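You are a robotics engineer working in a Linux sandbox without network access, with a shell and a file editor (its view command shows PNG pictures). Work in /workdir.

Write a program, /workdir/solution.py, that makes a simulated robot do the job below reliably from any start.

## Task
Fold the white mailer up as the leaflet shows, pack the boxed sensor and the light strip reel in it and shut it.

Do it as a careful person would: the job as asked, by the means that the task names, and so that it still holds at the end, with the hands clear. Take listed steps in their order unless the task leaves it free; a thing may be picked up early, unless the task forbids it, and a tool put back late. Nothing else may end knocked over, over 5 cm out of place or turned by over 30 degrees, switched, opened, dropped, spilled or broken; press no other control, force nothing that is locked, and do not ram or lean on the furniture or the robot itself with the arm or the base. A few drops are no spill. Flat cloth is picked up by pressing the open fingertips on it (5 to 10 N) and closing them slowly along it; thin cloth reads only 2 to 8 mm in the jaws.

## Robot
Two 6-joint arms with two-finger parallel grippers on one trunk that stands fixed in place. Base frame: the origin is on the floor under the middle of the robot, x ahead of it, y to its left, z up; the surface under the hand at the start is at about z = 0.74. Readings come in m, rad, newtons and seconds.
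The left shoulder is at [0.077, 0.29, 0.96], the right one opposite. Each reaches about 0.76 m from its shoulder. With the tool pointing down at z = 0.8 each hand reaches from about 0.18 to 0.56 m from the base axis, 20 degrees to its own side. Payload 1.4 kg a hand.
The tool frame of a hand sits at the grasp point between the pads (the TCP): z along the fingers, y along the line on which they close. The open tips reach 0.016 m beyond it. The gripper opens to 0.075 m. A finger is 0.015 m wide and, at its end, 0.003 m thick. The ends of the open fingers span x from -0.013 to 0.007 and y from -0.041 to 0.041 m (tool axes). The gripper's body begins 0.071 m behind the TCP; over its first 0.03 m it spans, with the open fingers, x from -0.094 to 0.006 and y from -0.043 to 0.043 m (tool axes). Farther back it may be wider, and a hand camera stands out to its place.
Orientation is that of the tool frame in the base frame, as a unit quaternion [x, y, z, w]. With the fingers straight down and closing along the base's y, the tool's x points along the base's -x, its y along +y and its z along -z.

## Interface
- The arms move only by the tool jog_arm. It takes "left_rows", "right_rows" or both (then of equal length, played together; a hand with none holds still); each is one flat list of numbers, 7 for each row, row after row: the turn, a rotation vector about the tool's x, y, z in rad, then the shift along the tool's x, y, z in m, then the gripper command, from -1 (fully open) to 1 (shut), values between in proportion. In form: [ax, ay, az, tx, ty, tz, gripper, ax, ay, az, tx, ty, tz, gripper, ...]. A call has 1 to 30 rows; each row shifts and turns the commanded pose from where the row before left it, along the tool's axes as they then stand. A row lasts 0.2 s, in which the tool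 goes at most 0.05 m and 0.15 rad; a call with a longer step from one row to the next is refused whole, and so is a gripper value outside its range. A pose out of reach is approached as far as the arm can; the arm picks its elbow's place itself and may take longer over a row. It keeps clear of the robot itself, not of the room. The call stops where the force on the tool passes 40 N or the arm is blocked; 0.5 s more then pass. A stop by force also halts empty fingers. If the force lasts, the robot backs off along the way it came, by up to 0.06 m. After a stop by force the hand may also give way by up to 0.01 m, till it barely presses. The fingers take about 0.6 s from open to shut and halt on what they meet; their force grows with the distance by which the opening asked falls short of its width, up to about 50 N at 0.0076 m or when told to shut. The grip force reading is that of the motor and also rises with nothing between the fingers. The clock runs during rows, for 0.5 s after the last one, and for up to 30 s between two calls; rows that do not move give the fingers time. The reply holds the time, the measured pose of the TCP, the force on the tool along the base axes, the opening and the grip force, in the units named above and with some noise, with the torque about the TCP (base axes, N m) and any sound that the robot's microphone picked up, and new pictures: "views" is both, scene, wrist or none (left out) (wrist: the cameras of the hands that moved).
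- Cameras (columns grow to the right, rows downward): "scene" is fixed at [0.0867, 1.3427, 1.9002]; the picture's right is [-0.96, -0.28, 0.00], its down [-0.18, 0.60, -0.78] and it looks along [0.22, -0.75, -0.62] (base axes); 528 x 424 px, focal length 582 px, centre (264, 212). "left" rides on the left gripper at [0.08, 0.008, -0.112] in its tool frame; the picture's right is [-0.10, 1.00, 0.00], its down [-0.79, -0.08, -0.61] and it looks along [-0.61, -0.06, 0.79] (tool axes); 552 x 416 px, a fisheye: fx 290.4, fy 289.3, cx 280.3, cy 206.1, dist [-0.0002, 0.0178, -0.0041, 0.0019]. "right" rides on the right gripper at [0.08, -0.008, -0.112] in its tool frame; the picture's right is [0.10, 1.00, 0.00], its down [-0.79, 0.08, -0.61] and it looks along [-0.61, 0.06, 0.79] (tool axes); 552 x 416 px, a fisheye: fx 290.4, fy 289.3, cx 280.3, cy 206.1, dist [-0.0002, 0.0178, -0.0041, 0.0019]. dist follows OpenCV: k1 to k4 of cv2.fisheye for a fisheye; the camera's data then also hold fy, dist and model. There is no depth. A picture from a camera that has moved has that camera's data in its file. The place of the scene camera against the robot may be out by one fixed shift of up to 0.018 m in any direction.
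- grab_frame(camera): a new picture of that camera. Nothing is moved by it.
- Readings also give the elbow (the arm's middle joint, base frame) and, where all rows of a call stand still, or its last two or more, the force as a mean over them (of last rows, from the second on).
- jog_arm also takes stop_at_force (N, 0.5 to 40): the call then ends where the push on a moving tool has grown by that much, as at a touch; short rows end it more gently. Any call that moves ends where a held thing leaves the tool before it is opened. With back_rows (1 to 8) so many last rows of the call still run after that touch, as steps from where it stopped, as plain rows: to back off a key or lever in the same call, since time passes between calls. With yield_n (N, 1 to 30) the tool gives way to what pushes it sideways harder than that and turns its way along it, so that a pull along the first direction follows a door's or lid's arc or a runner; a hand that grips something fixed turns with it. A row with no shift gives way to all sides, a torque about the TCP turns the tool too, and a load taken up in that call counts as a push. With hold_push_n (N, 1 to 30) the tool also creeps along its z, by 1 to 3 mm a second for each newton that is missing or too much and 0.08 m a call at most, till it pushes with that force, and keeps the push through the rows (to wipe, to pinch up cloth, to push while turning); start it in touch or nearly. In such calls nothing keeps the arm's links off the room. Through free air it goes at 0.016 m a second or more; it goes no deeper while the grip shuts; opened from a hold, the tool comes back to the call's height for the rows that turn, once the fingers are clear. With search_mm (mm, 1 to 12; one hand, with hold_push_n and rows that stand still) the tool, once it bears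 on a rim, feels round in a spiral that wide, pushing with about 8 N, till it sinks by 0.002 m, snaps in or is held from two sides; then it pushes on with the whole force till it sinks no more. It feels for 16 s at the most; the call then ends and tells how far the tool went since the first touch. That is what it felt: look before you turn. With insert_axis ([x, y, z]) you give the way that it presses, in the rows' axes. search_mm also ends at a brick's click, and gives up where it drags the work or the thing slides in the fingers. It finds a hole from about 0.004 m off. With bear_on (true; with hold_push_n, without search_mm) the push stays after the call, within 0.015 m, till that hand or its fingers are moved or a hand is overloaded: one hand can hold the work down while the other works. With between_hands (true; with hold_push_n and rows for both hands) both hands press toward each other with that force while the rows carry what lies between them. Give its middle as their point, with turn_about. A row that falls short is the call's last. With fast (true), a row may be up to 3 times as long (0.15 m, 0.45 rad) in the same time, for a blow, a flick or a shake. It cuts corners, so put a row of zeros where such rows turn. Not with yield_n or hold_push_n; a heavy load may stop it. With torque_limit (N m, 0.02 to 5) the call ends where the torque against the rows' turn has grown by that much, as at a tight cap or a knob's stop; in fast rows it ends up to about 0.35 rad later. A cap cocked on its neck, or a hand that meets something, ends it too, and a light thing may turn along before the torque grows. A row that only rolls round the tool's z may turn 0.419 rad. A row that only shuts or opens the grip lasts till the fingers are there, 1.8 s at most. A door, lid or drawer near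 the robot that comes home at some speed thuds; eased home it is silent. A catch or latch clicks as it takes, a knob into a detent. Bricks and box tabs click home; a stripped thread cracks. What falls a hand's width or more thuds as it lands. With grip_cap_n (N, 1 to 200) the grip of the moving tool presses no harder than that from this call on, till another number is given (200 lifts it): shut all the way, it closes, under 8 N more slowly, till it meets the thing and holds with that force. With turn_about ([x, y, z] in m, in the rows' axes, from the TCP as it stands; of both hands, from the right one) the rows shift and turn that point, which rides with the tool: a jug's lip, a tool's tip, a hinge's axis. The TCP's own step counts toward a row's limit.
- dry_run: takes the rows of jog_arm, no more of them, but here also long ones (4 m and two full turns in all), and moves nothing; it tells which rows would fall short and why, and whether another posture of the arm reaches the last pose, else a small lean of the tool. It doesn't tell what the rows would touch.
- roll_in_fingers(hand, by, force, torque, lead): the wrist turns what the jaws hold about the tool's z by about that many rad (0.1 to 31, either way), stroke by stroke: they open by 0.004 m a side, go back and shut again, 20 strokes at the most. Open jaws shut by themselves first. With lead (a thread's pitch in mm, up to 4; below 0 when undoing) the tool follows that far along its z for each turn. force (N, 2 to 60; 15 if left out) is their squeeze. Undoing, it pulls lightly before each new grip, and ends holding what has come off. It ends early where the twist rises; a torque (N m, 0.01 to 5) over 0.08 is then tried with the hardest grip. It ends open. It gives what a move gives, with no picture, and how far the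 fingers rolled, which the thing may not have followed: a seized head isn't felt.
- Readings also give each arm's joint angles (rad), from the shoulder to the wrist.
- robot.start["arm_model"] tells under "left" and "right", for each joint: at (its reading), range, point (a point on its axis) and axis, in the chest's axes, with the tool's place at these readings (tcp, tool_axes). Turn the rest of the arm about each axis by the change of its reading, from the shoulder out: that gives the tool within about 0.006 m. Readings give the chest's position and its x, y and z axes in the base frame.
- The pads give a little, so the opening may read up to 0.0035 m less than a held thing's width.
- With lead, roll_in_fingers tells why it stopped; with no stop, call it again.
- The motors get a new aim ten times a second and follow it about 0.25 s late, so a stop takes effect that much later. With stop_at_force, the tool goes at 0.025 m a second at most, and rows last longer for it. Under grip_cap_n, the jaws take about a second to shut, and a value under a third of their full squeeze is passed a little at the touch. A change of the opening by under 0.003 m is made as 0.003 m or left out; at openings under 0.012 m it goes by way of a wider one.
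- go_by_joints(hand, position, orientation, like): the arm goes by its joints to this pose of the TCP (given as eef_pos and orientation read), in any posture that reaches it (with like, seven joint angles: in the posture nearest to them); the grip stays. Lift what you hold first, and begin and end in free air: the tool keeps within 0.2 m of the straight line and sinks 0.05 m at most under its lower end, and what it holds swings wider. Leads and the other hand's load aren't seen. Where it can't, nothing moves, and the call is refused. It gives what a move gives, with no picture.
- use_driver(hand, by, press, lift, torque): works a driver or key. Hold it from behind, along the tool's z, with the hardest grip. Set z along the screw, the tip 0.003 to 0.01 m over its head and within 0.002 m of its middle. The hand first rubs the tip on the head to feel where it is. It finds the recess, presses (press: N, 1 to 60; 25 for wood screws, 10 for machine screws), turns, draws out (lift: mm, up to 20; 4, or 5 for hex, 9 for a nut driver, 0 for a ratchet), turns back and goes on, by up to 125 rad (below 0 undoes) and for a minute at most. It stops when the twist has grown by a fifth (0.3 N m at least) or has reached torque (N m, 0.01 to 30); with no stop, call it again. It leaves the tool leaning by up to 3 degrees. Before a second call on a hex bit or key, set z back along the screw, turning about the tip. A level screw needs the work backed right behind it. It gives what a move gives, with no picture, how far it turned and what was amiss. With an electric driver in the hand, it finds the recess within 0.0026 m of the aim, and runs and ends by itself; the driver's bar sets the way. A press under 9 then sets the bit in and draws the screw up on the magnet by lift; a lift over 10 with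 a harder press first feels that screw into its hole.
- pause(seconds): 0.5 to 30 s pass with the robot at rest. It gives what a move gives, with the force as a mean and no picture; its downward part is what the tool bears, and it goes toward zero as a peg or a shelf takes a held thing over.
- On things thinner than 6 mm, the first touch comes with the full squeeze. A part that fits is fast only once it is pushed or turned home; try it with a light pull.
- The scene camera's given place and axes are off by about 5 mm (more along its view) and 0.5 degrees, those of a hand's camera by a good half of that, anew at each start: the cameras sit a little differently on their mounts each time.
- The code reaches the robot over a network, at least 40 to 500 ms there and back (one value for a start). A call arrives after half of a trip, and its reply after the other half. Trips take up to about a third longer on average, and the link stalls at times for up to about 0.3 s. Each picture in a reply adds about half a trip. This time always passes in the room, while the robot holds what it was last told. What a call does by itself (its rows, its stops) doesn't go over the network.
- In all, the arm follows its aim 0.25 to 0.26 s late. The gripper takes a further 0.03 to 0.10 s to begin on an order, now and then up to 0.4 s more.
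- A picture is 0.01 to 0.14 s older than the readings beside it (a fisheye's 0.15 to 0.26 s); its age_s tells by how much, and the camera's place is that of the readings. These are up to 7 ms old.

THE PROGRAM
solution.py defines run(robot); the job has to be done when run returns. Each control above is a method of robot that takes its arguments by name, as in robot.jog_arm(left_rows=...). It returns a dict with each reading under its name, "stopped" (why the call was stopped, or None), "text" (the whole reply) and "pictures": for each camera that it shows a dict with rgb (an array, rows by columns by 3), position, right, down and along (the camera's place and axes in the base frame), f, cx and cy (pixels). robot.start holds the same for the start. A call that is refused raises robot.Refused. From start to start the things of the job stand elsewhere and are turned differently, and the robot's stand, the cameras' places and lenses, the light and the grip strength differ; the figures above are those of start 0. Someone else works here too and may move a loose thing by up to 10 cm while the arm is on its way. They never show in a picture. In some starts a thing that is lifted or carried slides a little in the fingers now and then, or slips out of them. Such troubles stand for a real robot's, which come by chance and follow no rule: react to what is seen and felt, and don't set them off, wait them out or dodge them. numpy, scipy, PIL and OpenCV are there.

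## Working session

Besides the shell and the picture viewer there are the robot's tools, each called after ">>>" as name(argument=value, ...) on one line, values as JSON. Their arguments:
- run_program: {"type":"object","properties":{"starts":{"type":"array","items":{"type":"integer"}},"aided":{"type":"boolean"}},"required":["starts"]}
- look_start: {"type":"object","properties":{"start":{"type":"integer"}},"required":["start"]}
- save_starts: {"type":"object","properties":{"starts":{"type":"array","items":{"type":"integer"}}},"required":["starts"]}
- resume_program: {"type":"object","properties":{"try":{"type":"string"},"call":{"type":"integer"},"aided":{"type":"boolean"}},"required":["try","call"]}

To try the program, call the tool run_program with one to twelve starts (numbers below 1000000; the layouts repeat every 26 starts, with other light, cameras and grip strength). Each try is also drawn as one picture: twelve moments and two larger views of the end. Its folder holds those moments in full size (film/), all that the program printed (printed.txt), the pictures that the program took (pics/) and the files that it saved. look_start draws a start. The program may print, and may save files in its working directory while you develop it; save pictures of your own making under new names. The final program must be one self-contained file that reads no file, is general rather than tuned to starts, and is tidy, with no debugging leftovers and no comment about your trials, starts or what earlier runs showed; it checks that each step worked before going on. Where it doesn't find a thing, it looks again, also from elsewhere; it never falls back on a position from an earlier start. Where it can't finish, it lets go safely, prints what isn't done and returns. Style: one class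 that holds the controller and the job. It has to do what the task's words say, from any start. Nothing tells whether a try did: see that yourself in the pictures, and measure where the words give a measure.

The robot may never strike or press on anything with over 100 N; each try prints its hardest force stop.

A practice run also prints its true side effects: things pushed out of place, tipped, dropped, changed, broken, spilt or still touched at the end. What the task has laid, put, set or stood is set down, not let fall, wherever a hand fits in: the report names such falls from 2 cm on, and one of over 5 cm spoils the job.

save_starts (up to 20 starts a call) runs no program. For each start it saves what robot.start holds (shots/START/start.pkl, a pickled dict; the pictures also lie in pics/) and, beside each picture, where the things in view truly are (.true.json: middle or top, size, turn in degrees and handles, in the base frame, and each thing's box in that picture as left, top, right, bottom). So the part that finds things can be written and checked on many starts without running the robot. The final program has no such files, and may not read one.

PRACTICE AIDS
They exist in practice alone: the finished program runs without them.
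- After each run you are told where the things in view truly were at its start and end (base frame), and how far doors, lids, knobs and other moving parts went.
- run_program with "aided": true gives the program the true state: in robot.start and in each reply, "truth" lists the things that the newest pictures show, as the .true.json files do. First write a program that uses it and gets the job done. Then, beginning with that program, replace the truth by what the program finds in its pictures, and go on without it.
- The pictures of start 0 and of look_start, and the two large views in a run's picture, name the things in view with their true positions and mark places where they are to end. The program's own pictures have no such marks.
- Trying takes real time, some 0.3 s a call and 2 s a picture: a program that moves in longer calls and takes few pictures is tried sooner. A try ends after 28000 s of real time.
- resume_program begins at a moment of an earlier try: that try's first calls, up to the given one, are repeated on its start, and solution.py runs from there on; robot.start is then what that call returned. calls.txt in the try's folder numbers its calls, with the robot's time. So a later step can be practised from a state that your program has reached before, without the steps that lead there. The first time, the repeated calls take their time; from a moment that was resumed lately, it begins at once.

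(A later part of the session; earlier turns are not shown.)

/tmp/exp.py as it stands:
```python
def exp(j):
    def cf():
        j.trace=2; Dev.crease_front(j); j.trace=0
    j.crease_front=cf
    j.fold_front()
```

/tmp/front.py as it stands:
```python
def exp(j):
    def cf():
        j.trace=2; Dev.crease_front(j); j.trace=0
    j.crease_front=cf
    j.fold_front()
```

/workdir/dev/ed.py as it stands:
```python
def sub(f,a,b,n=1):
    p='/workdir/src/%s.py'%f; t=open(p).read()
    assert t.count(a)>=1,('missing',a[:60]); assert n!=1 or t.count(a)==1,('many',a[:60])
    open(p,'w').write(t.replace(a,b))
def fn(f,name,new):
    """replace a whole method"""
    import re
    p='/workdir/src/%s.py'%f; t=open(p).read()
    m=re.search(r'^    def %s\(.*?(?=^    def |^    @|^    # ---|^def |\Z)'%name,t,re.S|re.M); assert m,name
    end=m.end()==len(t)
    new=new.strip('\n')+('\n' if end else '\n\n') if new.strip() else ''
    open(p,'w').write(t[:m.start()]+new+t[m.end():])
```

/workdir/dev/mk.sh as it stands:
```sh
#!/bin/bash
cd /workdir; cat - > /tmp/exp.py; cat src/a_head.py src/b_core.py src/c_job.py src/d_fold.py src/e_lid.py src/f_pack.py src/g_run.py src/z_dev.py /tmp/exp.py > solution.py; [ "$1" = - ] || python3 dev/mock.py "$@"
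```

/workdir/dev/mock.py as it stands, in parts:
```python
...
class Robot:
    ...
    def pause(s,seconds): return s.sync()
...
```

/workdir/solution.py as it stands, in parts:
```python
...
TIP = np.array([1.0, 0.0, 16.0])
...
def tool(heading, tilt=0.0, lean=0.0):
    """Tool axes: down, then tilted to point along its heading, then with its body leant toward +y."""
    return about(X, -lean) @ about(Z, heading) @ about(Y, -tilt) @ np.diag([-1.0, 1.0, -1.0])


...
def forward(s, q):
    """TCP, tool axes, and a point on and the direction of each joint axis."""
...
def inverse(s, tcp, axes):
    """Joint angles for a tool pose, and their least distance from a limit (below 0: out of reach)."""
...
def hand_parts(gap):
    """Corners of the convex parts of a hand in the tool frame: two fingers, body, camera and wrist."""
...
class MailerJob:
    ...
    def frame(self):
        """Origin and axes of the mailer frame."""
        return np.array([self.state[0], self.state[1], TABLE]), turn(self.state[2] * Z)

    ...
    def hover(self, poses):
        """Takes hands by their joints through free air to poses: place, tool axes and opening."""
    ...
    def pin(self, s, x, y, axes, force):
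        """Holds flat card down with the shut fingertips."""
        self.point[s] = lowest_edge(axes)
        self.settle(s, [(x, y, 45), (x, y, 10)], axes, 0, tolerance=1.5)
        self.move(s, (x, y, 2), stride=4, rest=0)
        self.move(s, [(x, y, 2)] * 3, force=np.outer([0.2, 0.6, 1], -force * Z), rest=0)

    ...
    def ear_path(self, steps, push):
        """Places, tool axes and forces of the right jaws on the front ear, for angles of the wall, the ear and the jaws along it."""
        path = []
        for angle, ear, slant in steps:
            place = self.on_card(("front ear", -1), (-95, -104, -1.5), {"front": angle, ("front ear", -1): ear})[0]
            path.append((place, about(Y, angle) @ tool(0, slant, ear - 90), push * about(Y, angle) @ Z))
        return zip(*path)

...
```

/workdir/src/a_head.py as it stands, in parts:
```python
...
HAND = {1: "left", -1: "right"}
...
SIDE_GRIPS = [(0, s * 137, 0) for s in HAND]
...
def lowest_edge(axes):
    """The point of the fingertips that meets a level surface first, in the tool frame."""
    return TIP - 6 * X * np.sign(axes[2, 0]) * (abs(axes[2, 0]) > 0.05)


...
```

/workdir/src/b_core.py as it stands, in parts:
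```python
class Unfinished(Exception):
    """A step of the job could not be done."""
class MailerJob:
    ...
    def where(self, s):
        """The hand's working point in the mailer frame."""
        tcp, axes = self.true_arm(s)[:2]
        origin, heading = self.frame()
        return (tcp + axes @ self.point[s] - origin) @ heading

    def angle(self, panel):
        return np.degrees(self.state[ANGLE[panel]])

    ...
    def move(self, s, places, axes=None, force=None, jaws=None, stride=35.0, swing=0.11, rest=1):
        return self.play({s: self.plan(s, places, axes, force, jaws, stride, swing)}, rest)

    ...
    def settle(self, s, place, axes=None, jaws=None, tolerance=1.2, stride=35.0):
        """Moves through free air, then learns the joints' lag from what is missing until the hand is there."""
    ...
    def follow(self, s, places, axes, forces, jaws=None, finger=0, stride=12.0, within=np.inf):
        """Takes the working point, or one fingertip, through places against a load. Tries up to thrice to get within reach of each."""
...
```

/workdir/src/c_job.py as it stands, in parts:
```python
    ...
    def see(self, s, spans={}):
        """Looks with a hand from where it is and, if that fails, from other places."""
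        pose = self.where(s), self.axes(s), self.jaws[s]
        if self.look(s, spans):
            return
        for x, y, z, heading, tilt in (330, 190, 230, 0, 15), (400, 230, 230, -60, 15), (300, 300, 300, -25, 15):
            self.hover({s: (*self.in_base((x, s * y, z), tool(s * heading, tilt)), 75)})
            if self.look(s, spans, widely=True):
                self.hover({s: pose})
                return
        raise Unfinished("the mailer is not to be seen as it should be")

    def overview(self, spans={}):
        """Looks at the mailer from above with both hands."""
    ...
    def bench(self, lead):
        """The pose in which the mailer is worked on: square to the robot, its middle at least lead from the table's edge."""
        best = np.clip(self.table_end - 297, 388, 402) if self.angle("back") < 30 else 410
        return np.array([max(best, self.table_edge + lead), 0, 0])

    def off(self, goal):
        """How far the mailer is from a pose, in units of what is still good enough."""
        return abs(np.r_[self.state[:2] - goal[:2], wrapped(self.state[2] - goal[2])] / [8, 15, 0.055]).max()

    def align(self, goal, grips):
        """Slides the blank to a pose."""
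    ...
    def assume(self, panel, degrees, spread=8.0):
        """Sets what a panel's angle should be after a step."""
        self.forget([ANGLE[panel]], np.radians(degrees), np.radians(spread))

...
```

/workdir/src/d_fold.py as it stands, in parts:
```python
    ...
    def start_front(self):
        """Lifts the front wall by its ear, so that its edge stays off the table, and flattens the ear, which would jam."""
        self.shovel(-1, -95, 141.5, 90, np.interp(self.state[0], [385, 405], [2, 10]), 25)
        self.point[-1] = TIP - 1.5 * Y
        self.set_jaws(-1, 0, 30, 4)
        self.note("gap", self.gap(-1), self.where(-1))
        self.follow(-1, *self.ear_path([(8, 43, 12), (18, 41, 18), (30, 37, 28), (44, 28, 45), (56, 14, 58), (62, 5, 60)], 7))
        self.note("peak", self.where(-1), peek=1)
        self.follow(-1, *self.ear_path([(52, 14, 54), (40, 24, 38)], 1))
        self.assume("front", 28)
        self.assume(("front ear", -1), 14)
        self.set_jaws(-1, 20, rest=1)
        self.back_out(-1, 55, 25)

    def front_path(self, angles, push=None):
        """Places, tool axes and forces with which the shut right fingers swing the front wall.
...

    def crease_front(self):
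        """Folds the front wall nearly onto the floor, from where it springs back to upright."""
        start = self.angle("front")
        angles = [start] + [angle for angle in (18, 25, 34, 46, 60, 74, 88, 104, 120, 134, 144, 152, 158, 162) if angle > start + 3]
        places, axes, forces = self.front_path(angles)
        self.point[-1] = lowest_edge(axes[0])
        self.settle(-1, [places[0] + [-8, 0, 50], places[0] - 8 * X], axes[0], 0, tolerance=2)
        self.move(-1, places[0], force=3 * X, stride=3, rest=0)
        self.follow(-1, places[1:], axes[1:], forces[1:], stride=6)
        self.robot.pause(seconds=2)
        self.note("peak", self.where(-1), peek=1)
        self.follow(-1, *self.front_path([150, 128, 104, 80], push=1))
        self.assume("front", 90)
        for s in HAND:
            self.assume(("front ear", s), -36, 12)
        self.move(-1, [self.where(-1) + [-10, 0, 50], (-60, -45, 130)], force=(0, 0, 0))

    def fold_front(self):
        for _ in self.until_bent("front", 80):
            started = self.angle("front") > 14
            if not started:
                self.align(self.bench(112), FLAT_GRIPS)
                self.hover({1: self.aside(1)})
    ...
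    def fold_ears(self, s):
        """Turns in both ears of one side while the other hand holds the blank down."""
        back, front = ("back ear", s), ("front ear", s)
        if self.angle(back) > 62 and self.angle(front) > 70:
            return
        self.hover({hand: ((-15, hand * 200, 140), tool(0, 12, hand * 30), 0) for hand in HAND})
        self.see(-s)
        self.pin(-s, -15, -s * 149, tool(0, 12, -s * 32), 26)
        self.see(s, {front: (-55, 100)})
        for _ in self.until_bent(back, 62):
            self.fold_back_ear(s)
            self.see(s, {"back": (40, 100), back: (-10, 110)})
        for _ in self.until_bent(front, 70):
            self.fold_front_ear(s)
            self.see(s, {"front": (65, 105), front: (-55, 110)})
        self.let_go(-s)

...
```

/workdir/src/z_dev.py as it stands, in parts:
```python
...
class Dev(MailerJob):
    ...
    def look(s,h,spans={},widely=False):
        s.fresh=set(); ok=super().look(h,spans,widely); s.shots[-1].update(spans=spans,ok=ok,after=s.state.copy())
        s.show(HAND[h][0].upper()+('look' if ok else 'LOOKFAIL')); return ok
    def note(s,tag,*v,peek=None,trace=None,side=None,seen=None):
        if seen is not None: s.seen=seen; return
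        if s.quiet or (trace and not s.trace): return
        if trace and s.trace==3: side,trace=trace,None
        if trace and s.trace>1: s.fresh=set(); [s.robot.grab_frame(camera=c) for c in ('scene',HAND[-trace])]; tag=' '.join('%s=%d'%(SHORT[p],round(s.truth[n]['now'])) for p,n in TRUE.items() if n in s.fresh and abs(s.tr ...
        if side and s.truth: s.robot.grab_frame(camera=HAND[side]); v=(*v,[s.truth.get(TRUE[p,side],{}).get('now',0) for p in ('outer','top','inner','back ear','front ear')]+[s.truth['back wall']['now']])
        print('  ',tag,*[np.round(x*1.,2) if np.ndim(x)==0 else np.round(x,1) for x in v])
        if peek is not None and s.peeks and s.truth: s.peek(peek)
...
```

```bash
cd /workdir; sed -n 1107p solution.py; cat > /tmp/t.py <<'E'
def exp(j):
    j.state[:3]=381,0,0; j.table_edge=348; j.hover({1: ((20, 55, 85), tool(0, 8, 30), 0), -1: ((-95, -170, 90), tool(0, 10, -45), 25)}); j.pin(1, 20, 25, tool(0, 8, 30), 28)
    import sys
    for st in [(8, 43, 12), (18, 41, 18), (18,41,12), (30, 37, 28),(30,37,20), (44, 28, 45), (44,28,38),(56, 14, 58),(56,14,50), (62, 5, 60),(52, 14, 54), (40, 24, 38)]:
        j.point[-1]=TIP-1.5*Y
        (p,),(a,),_=j.ear_path([st],0); o,h=j.frame(); R=h@a; tcp=o+h@p-R@j.point[-1]
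        C=np.vstack(hand_parts(0))@R.T+tcp; far=C[np.vstack(hand_parts(0))[:,2]<-12]
        q,m=inverse(-1,tcp,R); P=forward(-1,q)[2]; w=tcp+R@[-44,0,-166.3]; L=np.vstack([np.linspace(P[2],P[3],8),np.linspace(P[3],w,3)])
        d=lambda A:np.linalg.norm(np.maximum(np.c_[A[:,0]-155,abs(A[:,1])-450,A[:,2]-860],0),axis=1).min()
        print(st,'table %.0f trunk %.0f %.0f ik %.2f'%(far[:,2].min()-740,d(C),d(L)-35,m),file=sys.stderr)
E
dev/mk.sh 11 < /tmp/t.py
```

```text
            self.hover({-1: ((-120, -100, 110), tool(60, 25), 0)})
mock t=8(8, 43, 12) table 25 trunk 9 119 ik 0.51
(18, 41, 18) table 22 trunk 16 124 ik 0.54
(18, 41, 12) table 14 trunk 30 145 ik 0.66
(30, 37, 28) table 21 trunk 20 119 ik 0.50
(30, 37, 20) table 9 trunk 35 144 ik 0.65
(44, 28, 45) table 26 trunk 26 95 ik 0.36
(44, 28, 38) table 15 trunk 36 109 ik 0.45
(56, 14, 58) table 30 trunk 51 77 ik 0.26
(56, 14, 50) table 16 trunk 56 82 ik 0.31
(62, 5, 60) table 28 trunk 58 72 ik 0.24
(52, 14, 54) table 20 trunk 40 66 ik 0.22
(40, 24, 38) table 8 trunk 20 85 ik 0.35
```

```bash
cd /workdir; python3 - <<'E'
exec(open('/workdir/dev/ed.py').read())
sub('d_fold','[(8, 43, 12), (18, 41, 18), (30, 37, 28), (44, 28, 45), (56, 14, 58), (62, 5, 60)]','[(8, 43, 6), (18, 41, 15), (30, 37, 28), (44, 28, 45), (56, 14, 58), (62, 3, 62)]')
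sub('d_fold','[(52, 14, 54), (40, 24, 38)]','[(52, 14, 54), (42, 26, 43)]')
sub('d_fold','self.hover({-1: ((-120, -100, 110), tool(60, 25), 0)})','self.hover({-1: ((-110, -100, 110), tool(65, 22), 0)})')
E
cat /tmp/front.py | dev/mk.sh ck83.5
```

```text
== fold_front t=0 [ 337. -153.] 
shovel:1005 r Rfe=5
shovel:1007 r Rfe=4
fold_front:1107 r trunk=14
mock t=111
```

>>> resume_program(try="102_start36", call=53, aided=true)

```text
start 36: the program ran to its end; ended at 237 s after 146 calls; force stops 0; side effects: none; picture: runs/103_start36/film.png
truly, at the start (base frame, m): white mailer middle [0.336, -0.157, 0.741], turned -66.0 degrees; boxed sensor middle [0.484, 0.18, 0.749], turned 110.0 degrees; white mailer inside top [0.339, -0.156, 0.743], turned -66.0 degrees; light strip reel middle [0.245, -0.411, 0.748], turned -173.0 degrees; white mailer right front ear middle [0.303, -0.297, 0.741], turned to -0.0 degrees (shut 90.0, open 0.0); white mailer right wall top middle [0.4, -0.303, 0.741], turned to 0.0 degrees (shut 90.0, open 0.0); white mailer right inner wall middle [0.414, -0.335, 0.741], turned to 0.0 degrees (shut 90.0, open 0.0); white mailer right outer wall middle [0.386, -0.271, 0.741], turned to -0.0 degrees (shut 90.0, open 0.0); white mailer front wall middle [0.255, -0.193, 0.741], turned to 0.0 degrees (shut 90.0, open 0.0); white mailer right back ear middle [0.461, -0.227, 0.741], turned to 0.0 degrees (shut 90.0, open 0.0); white mailer back wall middle [0.416, -0.122, 0.741], turned to -0.0 degrees (shut 90.0, open 0.0); white mailer left front ear middle [0.21, -0.087, 0.741], turned to -0.0 degrees (shut 90.0, open 0.0); white mailer right lid wing middle [0.538, -0.183, 0.741], turned to 0.0 degrees (shut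 90.0, open 0.0); white mailer left outer wall middle [0.285, -0.043, 0.741], turned to -0.0 degrees (shut 90.0, open 0.0); white mailer lid middle [0.495, -0.087, 0.741], turned to -0.0 degrees (shut 90.0, open 0.0); white mailer left back ear middle [0.368, -0.017, 0.741], turned to 0.0 degrees (shut 90.0, open 0.0)
truly, at the end (base frame, m): white mailer middle [0.386, -0.009, 0.741], turned -87.0 degrees; boxed sensor middle [0.48, 0.353, 0.749], turned -180.0 degrees; white mailer inside top [0.39, -0.009, 0.743], turned -87.0 degrees; light strip reel middle [0.36, -0.462, 0.748], turned 125.0 degrees; white mailer front wall middle [0.331, -0.013, 0.773], turned to 92.8 degrees (shut 90.0, open 0.0); white mailer back wall middle [0.474, -0.004, 0.742], turned to 0.0 degrees (shut 90.0, open 0.0); white mailer left outer wall middle [0.379, 0.115, 0.742], turned to 0.0 degrees (shut 90.0, open 0.0); white mailer left front ear middle [0.308, 0.095, 0.772], turned to -41.1 degrees (shut 90.0, open 0.0); white mailer right front ear middle [0.321, -0.122, 0.772], turned to -41.1 degrees (shut 90.0, open 0.0); white mailer left back ear middle [0.466, 0.111, 0.742], turned to 1.3 degrees (shut 90.0, open 0.0); white mailer left wall top middle [0.376, 0.15, 0.742], turned to 0.2 degrees (shut 90.0, open 0.0); white mailer right outer wall middle [0.394, -0.134, 0.742], turned to 0.0 degrees (shut 90.0, open 0.0); white mailer left inner wall middle [0.374, 0.184, 0.742], turned to -0.0 degrees (shut 90.0, open 0.0); white mailer lid middle [0.56, 0.001, 0.742], turned to -0.0 degrees (shut 90.0, open 0.0); white mailer right back ear middle [0.48, -0.119, 0.742], turned to 0.0 degrees (shut 90.0, open 0.0); white mailer left lid wing middle [0.554, 0.106, 0.742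], turned to 1.4 degrees (shut 90.0, open 0.0)
truly, parts that move: white mailer right front ear turns from 90 (shut) to 0 (open) degrees: -0 at the start, -77.1 to 50.7 on the way, -41.1 at the end; white mailer right wall top turns from 90 (shut) to 0 (open) degrees: 0 at the start, -0.1 to 4.6 on the way, 0.5 at the end; white mailer right inner wall turns from 90 (shut) to 0 (open) degrees: 0 at the start, 0 to 0.1 on the way, 0 at the end; white mailer right outer wall turns from 90 (shut) to 0 (open) degrees: -0 at the start, -6 to -0 on the way, 0 at the end; white mailer front wall turns from 90 (shut) to 0 (open) degrees: 0 at the start, 0 to 160.8 on the way, 92.8 at the end; white mailer right back ear turns from 90 (shut) to 0 (open) degrees: 0 at the start, 0 to 0 on the way, 0 at the end; white mailer back wall turns from 90 (shut) to 0 (open) degrees: -0 at the start, -0.1 to 1.8 on the way, 0 at the end; white mailer left front ear turns from 90 (shut) to 0 (open) degrees: -0 at the start, -77.1 to -0 on the way, -41.1 at the end
 0] [   0 -190    0]
   expected [386.8   1.4] 0.51
  #2 Llook  | 382 -1 1.5 d [ 0 -3] -0.5
  #3 Rlook  | 382 -1 1.5 d [ 0 -3] -0.5
  #4 Rlook  | 382 -1 1.5 d [ 0 -3] -0.5
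   gap 59.1 [-83.4 -82.6   2. ] -0.6 0.89
   gap 54.7 [-83.8 -78.1   0.6] [-2.  -1.8 23.1]
  #5 peek Rfe=51 | 382 -1 1.5 d [ 0 -4] -0.5
  #6 Rlook Rfe=21 | 381 -1 1.4 d [ 1 -3] -0.4
  #7 Llook  | 381 -2 1.5 d [ 1 -2] -0.5
   land 1.26 [-0.7  1.5  7.5]
   hover [ -97.5 -155.9   -0.2] [ 0.8 -0.3 -1.9]
   gap 2.3 [ -95.6 -100.1   11.8]
   peak [ -65.4 -107.8   35.5]
  #8 peek F=59 Rfe=3 | 381 -2 1.5 d [ 2 -3] -0.5 tilt 2
  #9 Rlook F=27 Rfe=19 | 383 -4 3.0 d [ 0 -2] -1.0
   F=34 [-110.8  -48.4   21.8] [-5.2 -3.2 -5.2] [6.1 0.  1.3] [-8.4 -1.   1.2] [ 0.4 -4.7] -88.0
   F=43 [-103.   -48.4   32. ] [-3.2 -2.9 -3.3] [ 5.7  0.3 -0.8] [-7.3 -1.4  0.9] [ 0.4 -4.7] -88.0
   F=56 [-91.8 -48.4  41.6] [-2.3 -2.7 -3.7] [ 4.7  0.4 -1.1] [-8.1 -1.7  3.8] [ 0.4 -4.7] -88.0
   F=79 [-78.7 -48.4  48.1] [-8.6 -2.4 -6.5] [ 4.7  0.6 -2.1] [-7.4 -1.5  4.9] [ 0.4 -4.7] -88.0
   F=92 [-63.7 -52.7  51.5] [-10.1  -5.   -0.9] [ 4.6  1.  -4.7] [-4.8 -0.4  1.1] [ 0.4 -4.7] -88.0
   F=97 [-49.  -55.   52.4] [ 0.7 -5.2  1.1] [ 3.2  0.1 -4.1] [-5.9  1.5  2.1] [ 0.4 -4.7] -88.0
   F=97 [-33.9 -55.   50.7] [16.6 -5.  -0.9] [ 2.7 -0.9 -4.2] [-7.5  2.6  4.6] [ 0.4 -4.7] -88.0
   F=112 Ro=-6 Rt=5 [-21.  -55.   45.5] [14.4 -4.4 -3.3] [ 5.8 -1.7 -7.8] [-10.3   2.7   9.3] [ 0.4 -4.7] -88.0
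   F=140 Lfe=-9 Rfe=-10 [-13.7 -55.   38.8] [2.2 4.8 7.4] [  7.4  -2.3 -11.5] [-9.2  1.4  7.7] [ 2.4 -4.9] -87.0
   F=146 Lfe=-26 Rfe=-27 [ -9.  -55.   32.4] [4.3 5.4 5.5] [  8.2  -2.2 -14.2] [-11.9   0.1  12.9] [ 2.4 -4.9] -87.0
   F=151 Lfe=-42 Rfe=-43 [ -6.  -55.   27.3] [5.5 5.3 3.2] [  8.3  -1.9 -16.9] [-11.9   1.1  17.9] [ 2.4 -4.9] -87.0
   F=161 Lfe=-76 Rfe=-76 [ -4.3 -55.   23.7] [3.5 5.4 7.4] [  8.2  -1.5 -19.1] [-10.1   0.7  16.6] [ 2.4 -4.9] -87.0
   peak [ -7.8 -60.4  16.3]
  #10 peek F=161 Lfe=-77 Rfe=-77 | 383 -4 3.0 d [ 2 -2] 0.0
   F=141 Lfe=-41 Rfe=-41 [-10.1 -55.   34.1] [3.8 2.1 3. ] [ 0.5  0.  -0.9] [ 1.3  0.2 -0.5] [ 2.4 -4.9] -87.0
   F=120 Lfe=-41 Rfe=-41 [-26.4 -55.   48.2] [3.1 0.2 1.7] [1. 0. 0.] [1.3 0.6 0.5] [ 2.4 -4.9] -87.0
   F=102 Lfe=-41 Rfe=-41 [-49.  -55.   52.4] [-3.6 -1.2 -2. ] [ 1.4 -0.1  0.8] [ 0.7  0.2 -0.8] [ 2.4 -4.9] -87.0
   F=93 Lfe=-41 Rfe=-41 [-72.1 -50.1  50. ] [-4.6 -1.4 -2.7] [ 1.2 -0.1  0.9] [ 1.3  1.4 -0.7] [ 2.4 -4.9] -87.0
  #11 Rlook F=93 Lfe=-41 Rfe=-41 | 387 -4 4.1 d [-1 -2] -1.1
DONE
```

```bash
cd /workdir; cat > /tmp/t.py <<'E'
def exp(j):
    import sys
    for st in [(44,28,45),(56,18,58),(66,8,62),(66,8,70),(76,-5,62),(76,-5,72),(76,-5,80),(84,-20,62),(84,-20,72),(84,-20,82),(84,-20,90),(90,-20,70),(90,-20,82),(70,0,68),(56,4,62),(56,4,56)]:
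      out=''
      for x in 381,400,460:
        j.state[:3]=x,0,0
        j.point[-1]=TIP-1.5*Y
        (p,),(a,),_=j.ear_path([st],0); o,h=j.frame(); R=h@a; tcp=o+h@p-R@j.point[-1]
        C=np.vstack(hand_parts(0))@R.T+tcp; far=C[np.vstack(hand_parts(0))[:,2]<-12]
        q,m=inverse(-1,tcp,R); P=forward(-1,q)[2]; w=tcp+R@[-44,0,-166.3]; L=np.vstack([np.linspace(P[2],P[3],8),np.linspace(P[3],w,3)])
        d=lambda A:np.linalg.norm(np.maximum(np.c_[A[:,0]-155,abs(A[:,1])-450,A[:,2]-860],0),axis=1).min()
        out+=' | tb %.0f tr %.0f %.0f ik %.2f'%(far[:,2].min()-740,d(C),d(L)-35,m)
      print(st,out,q,file=sys.stderr)
E
dev/mk.sh 11 < /tmp/t.py
```

```text
mock t=0(44, 28, 45)  | tb 26 tr 26 95 ik 0.36 | tb 26 tr 44 111 ik 0.44 | tb 26 tr 100 166 ik 0.70 [ 0.2  0.6  2.4 -0.3  1.   1.1]
(56, 18, 58)  | tb 35 tr 50 88 ik 0.31 | tb 35 tr 66 104 ik 0.38 | tb 35 tr 122 157 ik 0.62 [ 0.2  0.5  2.4 -0.3  1.1  1.4]
(66, 8, 62)  | tb 38 tr 68 91 ik 0.31 | tb 38 tr 87 109 ik 0.34 | tb 38 tr 147 163 ik 0.40 [ 0.2  0.5  2.4 -0.2  1.2  1.7]
(66, 8, 70)  | tb 53 tr 63 89 ik 0.23 | tb 53 tr 82 106 ik 0.26 | tb 53 tr 142 161 ik 0.33 [ 0.3  0.4  2.4 -0.1  1.4  1.7]
(76, -5, 62)  | tb 40 tr 76 91 ik 0.05 | tb 40 tr 95 108 ik 0.08 | tb 40 tr 154 164 ik 0.14 [ 0.2  0.5  2.4 -0.1  1.2  1.9]
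(76, -5, 72)  | tb 56 tr 74 98 ik -0.03 | tb 56 tr 93 114 ik -0.00 | tb 56 tr 153 169 ik 0.07 [0.3 0.4 2.3 0.  1.4 2. ]
(76, -5, 80)  | tb 61 tr 71 104 ik -0.11 | tb 61 tr 90 120 ik -0.07 | tb 61 tr 150 173 ik 0.01 [0.4 0.4 2.3 0.2 1.5 2. ]
(84, -20, 62)  | tb 48 tr 55 82 ik -0.29 | tb 48 tr 74 99 ik -0.26 | tb 48 tr 134 155 ik -0.19 [ 0.3  0.4  2.4 -0.1  1.2  2.2]
(84, -20, 72)  | tb 58 tr 57 98 ik -0.34 | tb 58 tr 76 114 ik -0.31 | tb 58 tr 136 168 ik -0.23 [0.3 0.4 2.3 0.1 1.4 2.3]
(84, -20, 82)  | tb 64 tr 63 114 ik -0.41 | tb 64 tr 81 130 ik -0.37 | tb 64 tr 140 182 ik -0.28 [0.4 0.4 2.2 0.4 1.5 2.3]
(84, -20, 90)  | tb 69 tr 70 126 ik -0.47 | tb 69 tr 89 141 ik -0.43 | tb 69 tr 147 193 ik -0.33 [0.5 0.5 2.  0.5 1.6 2.4]
(90, -20, 70)  | tb 59 tr 68 115 ik -0.31 | tb 59 tr 87 131 ik -0.28 | tb 59 tr 147 186 ik -0.21 [0.3 0.5 2.2 0.3 1.3 2.3]
(90, -20, 82)  | tb 67 tr 77 134 ik -0.37 | tb 67 tr 96 151 ik -0.34 | tb 67 tr 156 204 ik -0.26 [0.4 0.5 2.  0.5 1.5 2.3]
(70, 0, 68)  | tb 47 tr 66 86 ik 0.10 | tb 47 tr 85 102 ik 0.13 | tb 47 tr 145 158 ik 0.20 [ 0.3  0.4  2.4 -0.1  1.3  1.9]
(56, 4, 62)  | tb 23 tr 45 50 ik 0.14 | tb 23 tr 64 64 ik 0.21 | tb 23 tr 111 112 ik 0.32 [ 0.3  0.5  2.6 -0.6  1.2  1.7]
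(56, 4, 56)  | tb 13 tr 49 48 ik 0.16 | tb 13 tr 64 63 ik 0.23 | tb 13 tr 114 112 ik 0.37 [ 0.2  0.5  2.6 -0.6  1.1  1.7]
```

```bash
cd /workdir; grep -n "within" src/*.py; cat src/e_lid.py src/f_pack.py
```

```text
src/b_core.py:442:    def follow(self, s, places, axes, forces, jaws=None, finger=0, stride=12.0, within=np.inf):
src/b_core.py:443:        """Takes the working point, or one fingertip, through places against a load. Tries up to thrice to get within reach of each."""
src/b_core.py:453:                if np.linalg.norm((place - self.where(s))[:2]) < within:
src/e_lid.py:47:        self.follow(s, places[1:], axes, forces[1:], gaps[1:], finger=s, within=3.5)

    # ---------------------------------------------------------------- shutting

    def tuck_path(self, s, steps, push):
        """Places, tool axes and forces with which jaws that hold the tuck flap give it and the lid these angles."""
        path = []
        for lid, tuck in steps:
            place = self.on_card("tuck", (264, s * 53, 0), {"lid": lid, "tuck": tuck})[0]
            slope = max(lid + tuck, 0)
            path.append((place, about(Y, -slope) @ tool(-s * 90, np.interp(slope, [0, 75], [64, 52])), push * about(Y, -lid) @ X))
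        return zip(*path)

    def fold_tuck(self, s):
        lid, tuck = self.angle("lid"), self.angle("tuck")
        (place,), (axes,), _ = self.tuck_path(s, [(lid, tuck)], 0)
        self.hover({s: (place - 70 * axes[:, 2], axes, 56)})
        self.settle(s, place, tolerance=3)
        self.set_jaws(s, 0, 45, 5)
        self.note("gap", self.gap(s))
        steps = [(np.interp(angle, [tuck, 115], [lid, -38]), angle) for angle in np.linspace(tuck, 115, 6)[1:]]
        self.move(s, *self.tuck_path(s, steps, 3.5), swing=0.1, rest=6)
        self.note("peak", self.where(s), peek=-s)
        self.move(s, *self.tuck_path(s, [(-22, 88), (-6, 62)], 0), swing=0.14)
        self.assume("tuck", 60)
        self.assume("lid", -10)
        self.set_jaws(s, 30)
        self.back_out(s, 70)

    def wing_swing(self, s):
        """Places of the front fingertip, forces and openings with which it swings a wing in."""
        start, lid, path = self.angle(("wing", s)), self.angle("lid"), []
        for angle in [start - 22, start] + [a for a in (20, 36, 52, 68, 84, 100, 116, 132) if a > start + 8]:
            push, radius = np.interp(angle - start, [0, 25], [0, 3.8]), np.interp(angle, [20, 52, 84, 116], [39, 40, 37, 34])
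            give = 3.2 * push * max(np.cos(np.radians(angle)), 0) + np.interp(angle, [100, 132], [0, max(3 - lid, 0)])
            place, card = self.on_card(("wing", s), (173, s * (82 + radius), -3.5), {"lid": lid + give, ("wing", s): angle})
            path.append((place, push * card[:, 2], np.interp(angle, [20, 66, 84, 100, 116, 132], [36, 58, 58, 50, 39, 33])))
        return zip(*path)

    def fold_wing(self, s, axes):
        """The front finger swings a wing round, the rear one passes behind the lid, and the jaws crease the wing against it."""
        places, forces, gaps = self.wing_swing(s)
        self.point[s] = TIP + s * gaps[0] / 2 * Y
        self.move(s, places[0] - 45 * axes[:, 2], axes, (0, 0, 0), gaps[0], rest=2)
        self.look(s)
        lid, (places, forces, gaps) = self.angle("lid"), self.wing_swing(s)
        self.settle(s, places[0], tolerance=3)
        self.follow(s, places[1:], axes, forces[1:], gaps[1:], finger=s, within=3.5)
        self.note("swung", places[-1] - self.where(s), peek=s)
        rear = self.on_card("lid", (177, s * 52, -1.5), {"lid": 3})[0]
        self.point[s] = TIP - s * 11 * Y
        self.move(s, rear, force=(0, -s * 2, 0), jaws=22, stride=5)
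        self.set_jaws(s, 0, 25, 10)
        self.note("creased", self.gap(s), self.where(s), peek=s)
        self.point[s] = TIP - s * 37 * Y
        self.move(s, rear + 10 * X, force=(0, 0, 0), jaws=74, stride=8)
        self.back_out(s, 75)
        self.assume(("wing", s), 88, 5)
        self.assume("lid", (lid + 3) / 2, 5)

    def fold_flaps(self, s):
        """Turns in the tuck flap and one wing of the lid while the other hand holds the tray."""
        wing, flipped = ("wing", s), about(Y, -9) @ tool(-s * 99, 52) @ about(Z, 180)
        if self.angle("tuck") >= 48 and self.angle(wing) >= 86:
            return
        beside = (30, s * 200, 210), tool(-s * 75, 50), 75
        self.hover({s: beside})
        self.hold_by_wall(-s, -22, 44, 45, self.bench(80))
        self.see(s, {"lid": (-35, 25)})
        for _ in self.until_bent("tuck", 48):
            self.fold_tuck(s)
            self.hover({s: beside})
            self.see(s, {"lid": (-35, 25), "tuck": (0, 100)})
        self.hover({s: ((50, s * 210, 180), flipped, 36)})
        for _ in self.until_bent(wing, 86):
            self.see(s, {wing: (-30, 110)})
            self.fold_wing(s, flipped)
            self.hover({s: ((30, s * 180, 175), flipped, 60)})
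            self.see(s, {"lid": (-25, 25), wing: (-10, 115)})
        self.hover({s: ((30, s * 230, 180), flipped, 60)})
        self.hover({s: beside})
        self.release(-s)

    def corner_path(self, s, steps):
        """Places of the front fingertip on the tuck flap, tool axes, forces, and openings that put the rear one on the lid."""
        path = []
        for lid, tuck, play in steps:
            angles, pitch = {"lid": lid, "tuck": tuck}, np.interp(lid, [0, 20, 70], [3, 3, 38])
            place, flap = self.on_card("tuck", (273, s * 15, -1.5), angles)
            corner, top = self.on_card("lid", (229.5, 0, -1.5), angles)
            gap = (place - corner) @ top[:, 2] / np.cos(np.radians(lid - pitch)) + play
            force = np.interp(tuck, [60, 115], [0, 4.5]) * flap[:, 2] + 3 * (play == 0) * top[:, 2]
            path.append((place, about(Y, -pitch) @ tool(-s * 90, 35), force, min(gap, 72)))
        return zip(*path)

    def lower_lid(self, s):
        """Holds the tuck flap well in while the lid comes down, until it is behind the front wall, and presses the lid home."""
        lid, tuck = self.angle("lid"), self.angle("tuck")
        steps = [(lid, tuck - 20, 30)] + [(lid + 2, angle, 22) for angle in np.linspace(tuck + 5, 120, 4)]
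        steps += [(angle, 122, 0) for angle in (8, 18, 28, 40, 52, 62, 69) if angle > lid + 2]
        places, axes, forces, gaps = self.corner_path(s, steps)
        self.point[s] = TIP - s * gaps[0] / 2 * Y
        self.settle(s, [places[0] + [0, s * 40, 25], places[0]], axes[0], gaps[0], tolerance=3)
        self.follow(s, places[1:], axes[1:], forces[1:], gaps[1:], finger=-s)
        self.note("lowered", self.gap(s), peek=-s)
        self.point[s] = TIP + s * gaps[-1] / 2 * Y
        for lid, pitch, gap in (72, 22, 56), (78, 8, 66), (86, 0, 70), (90, 0, 70):
            place, top = self.on_card("lid", (193, s * 15, -4), {"lid": lid})
            self.point[s] = TIP + s * gap / 2 * Y
            self.move(s, place, about(Y, -pitch) @ tool(-s * 90, 35), 5 * top[:, 2], gap, stride=6, rest=0)
            self.note("pushed", place - self.where(s), peek=-s)
        self.move(s, [place] * 2, force=np.outer([-12, -20], Z), rest=3)
        self.note("pressed", place - self.where(s), peek=-s)
        self.let_go(s, 60)
        self.assume("lid", 90, 2)
        self.assume("tuck", 90, 2)

    def shut(self):
        for s in HAND:
            self.fold_flaps(s)
        for _ in self.until_bent("lid", 85, tries=3):
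            self.hover({1: ((-10, 170, 230), tool(-80, 30), 70), -1: ((-40, -230, 180), tool(30, 20), 75)})
            self.see(-1)
            self.see(1)
            self.lower_lid(1)
            self.hover({1: ((-20, 170, 150), tool(-75, 55), 75)})
            self.see(1, {"lid": (-10, 92)})

    # ---------------------------------------------------------------- the sensor and the reel

    def spot_reel(self, view, floor):
        """Where a black ring round a white label shows, and how clearly."""
        height = floor + ITEMS["reel"]["height"]
        seen, light, white = (self.table_map(view, image, height, 2) for image in (1 + 0 * view["green"], view["rgb"].max(2), view["rgb"].min(2)))
        offset = 2 * np.mgrid[-22:23, -22:23]
        radius, sector = np.hypot(*offset), np.floor(np.arctan2(*offset) / np.pi * 4) % 8

        def mean(image, mask):
            share = cv2.filter2D(seen, -1, mask / mask.sum())
            return np.where(share > 0.6, cv2.filter2D(image, -1, mask / mask.sum()) / np.maximum(share, 0.6), np.nan)

        ring = np.array([mean(2 * light - white, (abs(radius - 24) < 2.5) & (sector == k)) for k in range(8)])
        around = np.array([mean(2 * light - white, (abs(radius - 39) < 4) & (sector == k)) for k in range(8)])
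        label = mean(np.minimum(2 * white - light, 0.9), radius < 17)
        darkest = np.nan_to_num(ring).sum(0) / np.maximum(np.isfinite(ring).sum(0), 1)
        score = np.nan_to_num(label - (darkest + np.nan_to_num(ring).max(0)) / 2) * ((around > ring + 0.08).sum(0) >= 5)
        row, column = np.unravel_index(score.argmax(), score.shape)
        return (np.array([2.0 * row, 2.0 * column - 700, 0]), score.max()) if score.max() > 0.2 else None

    def spot_sensor(self, view, floor):
        """Where the outline of a blue carton fits, and how well."""
        red, green, blue = np.moveaxis(view["rgb"], 2, 0)
        item = ITEMS["sensor"]
        seen, blueness = (self.table_map(view, image, floor + item["height"], 2) for image in (1 + 0 * red, blue - (red + 3 * green) / 4))
        density = cv2.blur(((blueness > 0.2) * 1.0)[:420], (25, 25))
        if density.max() < 0.3:
            return None
        row, column = np.clip(np.unravel_index(density.argmax(), density.shape), 50, (450, 650))
        seen, blueness = (image[row - 50:row + 50, column - 50:column + 50] for image in (seen, blueness))
        solid = np.zeros((100, 100), np.float32)
        cv2.fillConvexPoly(solid, cv2.convexHull(cv2.findNonZero(np.uint8(blueness > 0.42 * np.percentile(blueness, 96)))), 1)
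        eye = self.camera(view, self.state)[1]
        foot = (eye[:2] - [2 * row, 2 * column - 700]) * item["height"] / (eye[2] - TABLE - floor)
        best = 0, None
        for heading in np.radians(np.arange(-90, 90, 2)):
            corners = np.array([(x, y) for x in (-40, 40) for y in (-25, 25)]) @ turn(heading * Z)[:2, :2].T
            shape = np.zeros((81, 81), np.float32)
            cv2.fillConvexPoly(shape, cv2.convexHull(np.int32((np.r_[corners, corners + foot][:, ::-1] / 2 + 40) * 16)), 1, shift=4)
            score = cv2.filter2D((2 * solid - 1) * seen, -1, shape, borderType=cv2.BORDER_CONSTANT) / max(shape.sum(), solid.sum())
            i, j = np.unravel_index(score.argmax(), score.shape)
            if score.max() > best[0]:
                best = score.max(), np.array([2.0 * (row - 50 + i), 2.0 * (column - 50 + j) - 700, heading])
        return best[::-1] if best[0] > 0.45 else None

    def spot(self, name, view, floor=0.0):
        """The pose (x, y, heading) in the base frame of an item that lies flat, and a score, or None."""
        return (self.spot_sensor if name == "sensor" else self.spot_reel)(view, floor)

    @staticmethod
    def grasp_for(name, pose, tilts):
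        """The margin of reach, the hand, and the tool's heading in the base frame and its tilt for taking an item."""
        s, corners, options = 1 if pose[1] > 0 else -1, np.vstack(hand_parts(75)), []
        for heading in np.degrees(pose[2]) + np.array([-180, 0, 180]) if name == "sensor" else range(-75, 76, 15):
            for tilt in tilts:
                axes = tool(heading, tilt)
                places = [np.array([*pose[:2], TABLE + 20]) - back * axes[:, 2] for back in (0, 100)]
                hand = np.vstack([corners @ axes.T + place for place in places])
                trunk = np.maximum(hand[:, 0] - TRUNK_FRONT, hand[:, 2] - TRUNK_TOP).min()
                margin = min(*(inverse(s, place, axes)[1] for place in places), trunk / 160, 0.35)
                options.append((margin - abs(heading) / 2000 - abs(tilt - CARRY_TILT) / 500, s, heading, tilt))
        return max(options)

    def seek(self, name):
        """Looks for an item where it was last seen, then over the rest of the table."""
        side = np.sign(self.items[name][1] if name in self.items else ITEMS[name]["slot"])
        spots = [self.items[name][:2]] if name in self.items else []
        spots += [(x, s * y) for s in (side, -side) for x, y in ((430, 330), (300, 300), (560, 420), (330, 480), (300, 100))]
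        for x, y in spots:
            s = 1 if y > 0 else -1
            place = np.clip(x - 30, 290, 480), s * max(abs(y), 240), 220
            heading = np.degrees(np.arctan2(y - place[1], 150))
            self.hover({-s: self.aside(-s), s: (*self.in_base(place, tool(heading, np.clip((x - 290) / 8, 3, 35))), 75)})
            found = self.spot(name, self.take_view(s))
            if found:
                self.items[name] = found[0]
                return
        raise Unfinished(f"the {name} is not to be seen")

    def pull_near(self, s, name):
        """Hooks the fingertips behind an item that is too far to take, and slides it toward the shoulder."""
        x, y, turned = self.items[name]
        heading = np.arctan2(y - 300 * s, x - 60)
        extent = abs(np.array([np.cos(turned - heading), np.sin(turned - heading)])) @ [40, 25] if name == "sensor" else 28
        middle, axes = self.in_base((x, y, 9), tool(np.degrees(heading), 48))
        away = unit(axes[:, 2] * [1, 1, 0])
        self.hover({s: (middle + 60 * Z, axes, 30)})
        self.settle(s, middle + (extent + 17) * away + [[0, 0, 25], [0, 0, 0]], tolerance=3, stride=15)
        self.move(s, middle - 90 * away, stride=10)
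        self.items[name][:2] = (self.frame()[0] + self.frame()[1] @ (self.where(s) - (extent + 10) * away))[:2]
        self.move(s, self.where(s) + 15 * away + [[0, 0, 10], [0, 0, 80]])

    def holds(self, s, name):
        return abs(self.gap(s) - ITEMS[name]["width"] + 1.5) < 6

    def take(self, name, tilts):
        """Finds an item and takes it just off the table. Gives the hand that holds it and the tool's tilt."""
        self.hover({s: self.aside(s) for s in HAND})
        known = name in self.items
        for _ in range(10):
            if not known:
                self.seek(name)
            pose = self.items[name]
            margin, s, heading, tilt = self.grasp_for(name, pose, tilts)
            if margin < 0.05 and np.linalg.norm(pose[:2] - [60, 300 * s]) > 480:
                self.pull_near(s, name)
                known = False
                continue
            place, axes = self.in_base((*pose[:2], 0), tool(heading, tilt))
            self.hover({s: (place + 35 * Z - 60 * axes[:, 2], axes, 75)})
            found = self.spot(name, self.take_view(s))
            self.note("spotted", pose, found[0] if found else 0)
            known = found is not None
            if not known:
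                continue
            self.items[name] = found[0]
            if np.linalg.norm(found[0][:2] - pose[:2]) > 12 or abs(np.sin(found[0][2] - pose[2])) > 0.15:
                continue
            heading += np.degrees(np.arctan(np.tan(found[0][2] - pose[2])))
            place, axes = self.in_base((*found[0][:2], 5), tool(heading, tilt))
            place += 11 * axes[:, 2] * [1, 1, 0]
            self.settle(s, [place - 35 * axes[:, 2], place], axes, tolerance=2, stride=15)
            self.set_jaws(s, 0, 12, 8)
            self.move(s, place + 14 * Z, stride=8)
            self.note("taken", self.gap(s), self.where(s) - place, peek=s)
            if self.holds(s, name):
                return s, tilt
            self.set_jaws(s, 75)
            self.let_go(s)
            known = False
        raise Unfinished(f"the {name} could not be taken")

    def carry(self, s, name, places, axes, stride=25.0):
        """Carries an item through places for as long as it stays in the jaws, and sets it down at the last one."""
        for place, own in zip(places, np.broadcast_to(axes, (len(places), 3, 3))):
            if not self.holds(s, name):
                break
            self.move(s, place, own, stride=stride, rest=0)
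            self.items[name] = np.r_[(self.frame()[0] + self.frame()[1] @ self.where(s))[:2], 0]
        held = self.holds(s, name)
        if held:
            self.move(s, places[-1], force=-3 * Z, stride=5, rest=2)
            self.note("down", self.where(s), self.felt(s), self.gap(s), peek=s)
            self.set_jaws(s, ITEMS[name]["width"] + 9, rest=4)
        back = self.frame()[1].T @ self.aim[s][1][:, 2]
        self.move(s, self.where(s) + np.array([25 * Z, 95 * Z - 35 * back]), force=(0, 0, 0))
        return held

    def room_at(self, name, place):
        """How far an item at a place of the base frame is from where the blank, and the hands at its edges, will be."""
        def distance(pose):
            return np.linalg.norm((EDGE_POINT @ turn(pose[2] * Z).T)[:, :2] + pose[:2] - place[:2], axis=1).min()

        goals = self.bench(112), self.bench(62)
        way = np.linspace([*self.state[:2], wrapped(self.state[2])], goals[0], 12)
        return min(min(map(distance, way)) - 25, min(map(distance, goals)) - 75) - ITEMS[name]["radius"]

    def lies_well(self, name):
        """Whether an item is handy for packing, and out of the way of what is still to be folded."""
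        pose = self.items[name]
        return self.grasp_for(name, pose, [CARRY_TILT])[0] > 0.1 and (len(self.locked) == 2 or self.room_at(name, pose) > 0)

    def make_room(self, name):
        """Moves an item to a better place if it needs one."""
        if name not in self.items:
            self.seek(name)
        for _ in self.until(lambda: self.lies_well(name), f"the {name} could not be set aside"):
            s, tilt = self.take(name, (CARRY_TILT, 15, 0, -15))
            spots = [np.array([x, s * y]) for x in np.arange(max(self.table_edge + 70, 360), 500, 20) for y in range(300, 480, 20)]
            spot = max(spots, key=lambda at: min(self.room_at(name, at), 20) - np.linalg.norm(at - self.items[name][:2]) / 20)
            place, axes = self.in_base((*spot, 5), tool(0, tilt))
            self.carry(s, name, np.linspace(self.where(s), place + 14 * Z, 4)[1:].tolist() + [place],
                       [self.axes(s), self.axes(s), axes, axes])
            self.seek(name)

    def pack(self, name):
        """Sets an item down in its half of the tray. Tells whether it lies there."""
        self.make_room(name)
        s, slot = self.take(name, [CARRY_TILT])[0], ITEMS[name]["slot"]
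        level, leaning = tool(0, CARRY_TILT), tool(0, CARRY_TILT, -np.sign(slot) * 8)
        self.move(s, (-10, s * 200, 22), level, rest=2)
        self.look(s, widely=True)
        places = [(-10, s * 160, 88), (-6, slot * 0.7, 88), (0, slot * 0.8, 55), (6, slot, 22), (8, slot, 11)]
        placed = self.carry(s, name, places, [level, level, leaning, leaning, leaning])
        self.hover({s: ((-75, slot, 150), tool(0, 8), 75)})
        self.see(s)
        found = self.spot(name, self.take_view(s), CARD)
        inside = found and (abs(self.in_base((*found[0][:2], 0), np.eye(3))[0][:2]) < [45, 75]).all()
        self.note("inside", placed, self.in_base((*found[0][:2], 0), np.eye(3))[0] if found else 0, found[1] if found else 0)
        return inside or placed

    def fill(self):
        for name in ITEMS:
            for _ in self.until(lambda: name in self.packed, f"the {name} does not stay in the jaws"):
                if self.pack(name):
                    self.packed.add(name)
```

```bash
cd /workdir; python3 - <<'E'
exec(open('/workdir/dev/ed.py').read())
sub('d_fold','self.assume(("front ear", -1), 14)','self.assume(("front ear", -1), 19)')
fn('d_fold','crease_front','''
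    def crease_front(self):
        """Folds the front wall nearly onto the floor, from where it springs back to upright.

        Just past upright its ears catch on the side panels, so the finger waits there for the wall to come along.
        """
        start = self.angle("front")
        places, axes, forces = self.front_path([start] + [a for a in (18, 25, 34, 46, 60, 74, 88) if a > start + 3])
        self.point[-1] = lowest_edge(axes[0])
        self.settle(-1, [places[0] + [-8, 0, 50], places[0] - 8 * X], axes[0], 0, tolerance=2)
        self.move(-1, places[0], force=3 * X, stride=3, rest=0)
        self.follow(-1, places, axes, forces, stride=6)
        self.follow(-1, *self.front_path([102, 114, 124]), stride=6, within=9)
        self.follow(-1, *self.front_path([134, 144, 152, 158, 162]), stride=6)
        self.robot.pause(seconds=2)
        self.note("peak", self.where(-1), peek=1)
        self.follow(-1, *self.front_path([150, 128, 104, 80], push=1))
        self.assume("front", 90)
        for s in HAND:
            self.assume(("front ear", s), -36, 12)
        self.move(-1, [self.where(-1) + [-10, 0, 50], (-60, -45, 130)], force=(0, 0, 0))
''')
E
grep -h "CK\|look" runs/093_start41/log.txt | awk '/CK fold_back/,0' | cut -c1-150 | head -30
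```

```text
== CK fold_back 210 322.2
  #37 Llook  | 407 -1 0.5 d [14  4] -0.5
  #39 Llook Lw=19 | 398 -7 -0.1 d [13  5] -0.9
  #40 Rlook  | 397 -6 -0.2 d [14  4] -0.8
  #41 Rlook F=89 B=41 Lw=22(17)! | 388 -9 -1.1 d [18  2] 0.1 tilt 3
  #43 Llook B=77 Lw=6 Rbe=-1 | 384 -10 0.5 d [18  3] -0.5
== CK fold_ears(-1) 285 432.9
  #44 Llook  | 384 -11 0.4 d [18  4] -0.4
  #45 Rlook  | 387 -9 0.1 d [15  2] -0.1
  #47 Rlook Rbe=83 | 375 -11 -1.8 d [20  3] -0.2
  #49 Rlook F=91 Rfe=86 | 377 -12 -2.5 d [16  3] -0.5
== CK fold_ears(1) 324 489.5
  #50 Rlook  | 380 -10 -2.5 d [13  1] -0.5
  #51 Llook  | 379 -12 -2.0 d [14  4] -1.0
  #53 Llook B=59 Lbe=83 | 361 -11 -0.4 d [24  4] 0.4
```

```bash
cd /workdir; python3 - <<'E'
exec(open('/workdir/dev/ed.py').read())
sub('c_job','''                self.hover({s: pose})
                return
        raise Unfinished("the mailer is not to be seen as it should be")''','''                self.hover({s: pose})
                return
        self.hover({s: pose})
        if not (spans and self.look(s)):
            raise Unfinished("the mailer is not to be seen as it should be")''')
sub('d_fold','''        self.hover({hand: ((-15, hand * 200, 140), tool(0, 12, hand * 30), 0) for hand in HAND})
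        self.see(-s)
        self.pin(''','''        if self.off(self.bench(62)) > 6 or self.state[0] < self.table_edge + 45:
            self.align(self.bench(62), SIDE_GRIPS)
        self.hover({hand: ((-15, hand * 200, 140), tool(0, 12, hand * 30), 0) for hand in HAND})
        self.see(-s)
        self.pin(''')
E
dev/mk.sh ck432.9 <<'E'
def exp(j):
    j.state[0]=360
    j.fold_ears(-1)
E
```

```text
== fold_ears(-1) t=0 [360. -10.] 
drag:953 l Lw=0 LID=2
drag:953 r Rw=1 LID=1
drag:954 l Lw=1 LID=2
drag:954 r Rw=1 LID=1
drag:961 l Lw=1 LID=1 Lbe=1
drag:961 r Rw=1 LID=1 Rbe=0
drag:965 l Lw=2 Lbe=1
drag:965 r Rw=1 LID=1 Rbe=1 TUCK=1
fold_back_ear:1185 r Rbe=4 Rw=1
fold_back_ear:1187 r Rw=1
fold_front_ear:1212 r Rw=3 LID=3
fold_front_ear:1214 r LID=5 Rw=3
fold_front_ear:1215 r Rw=1 LID=0
fold_front_ear:1218 r LID=4
mock t=62
```

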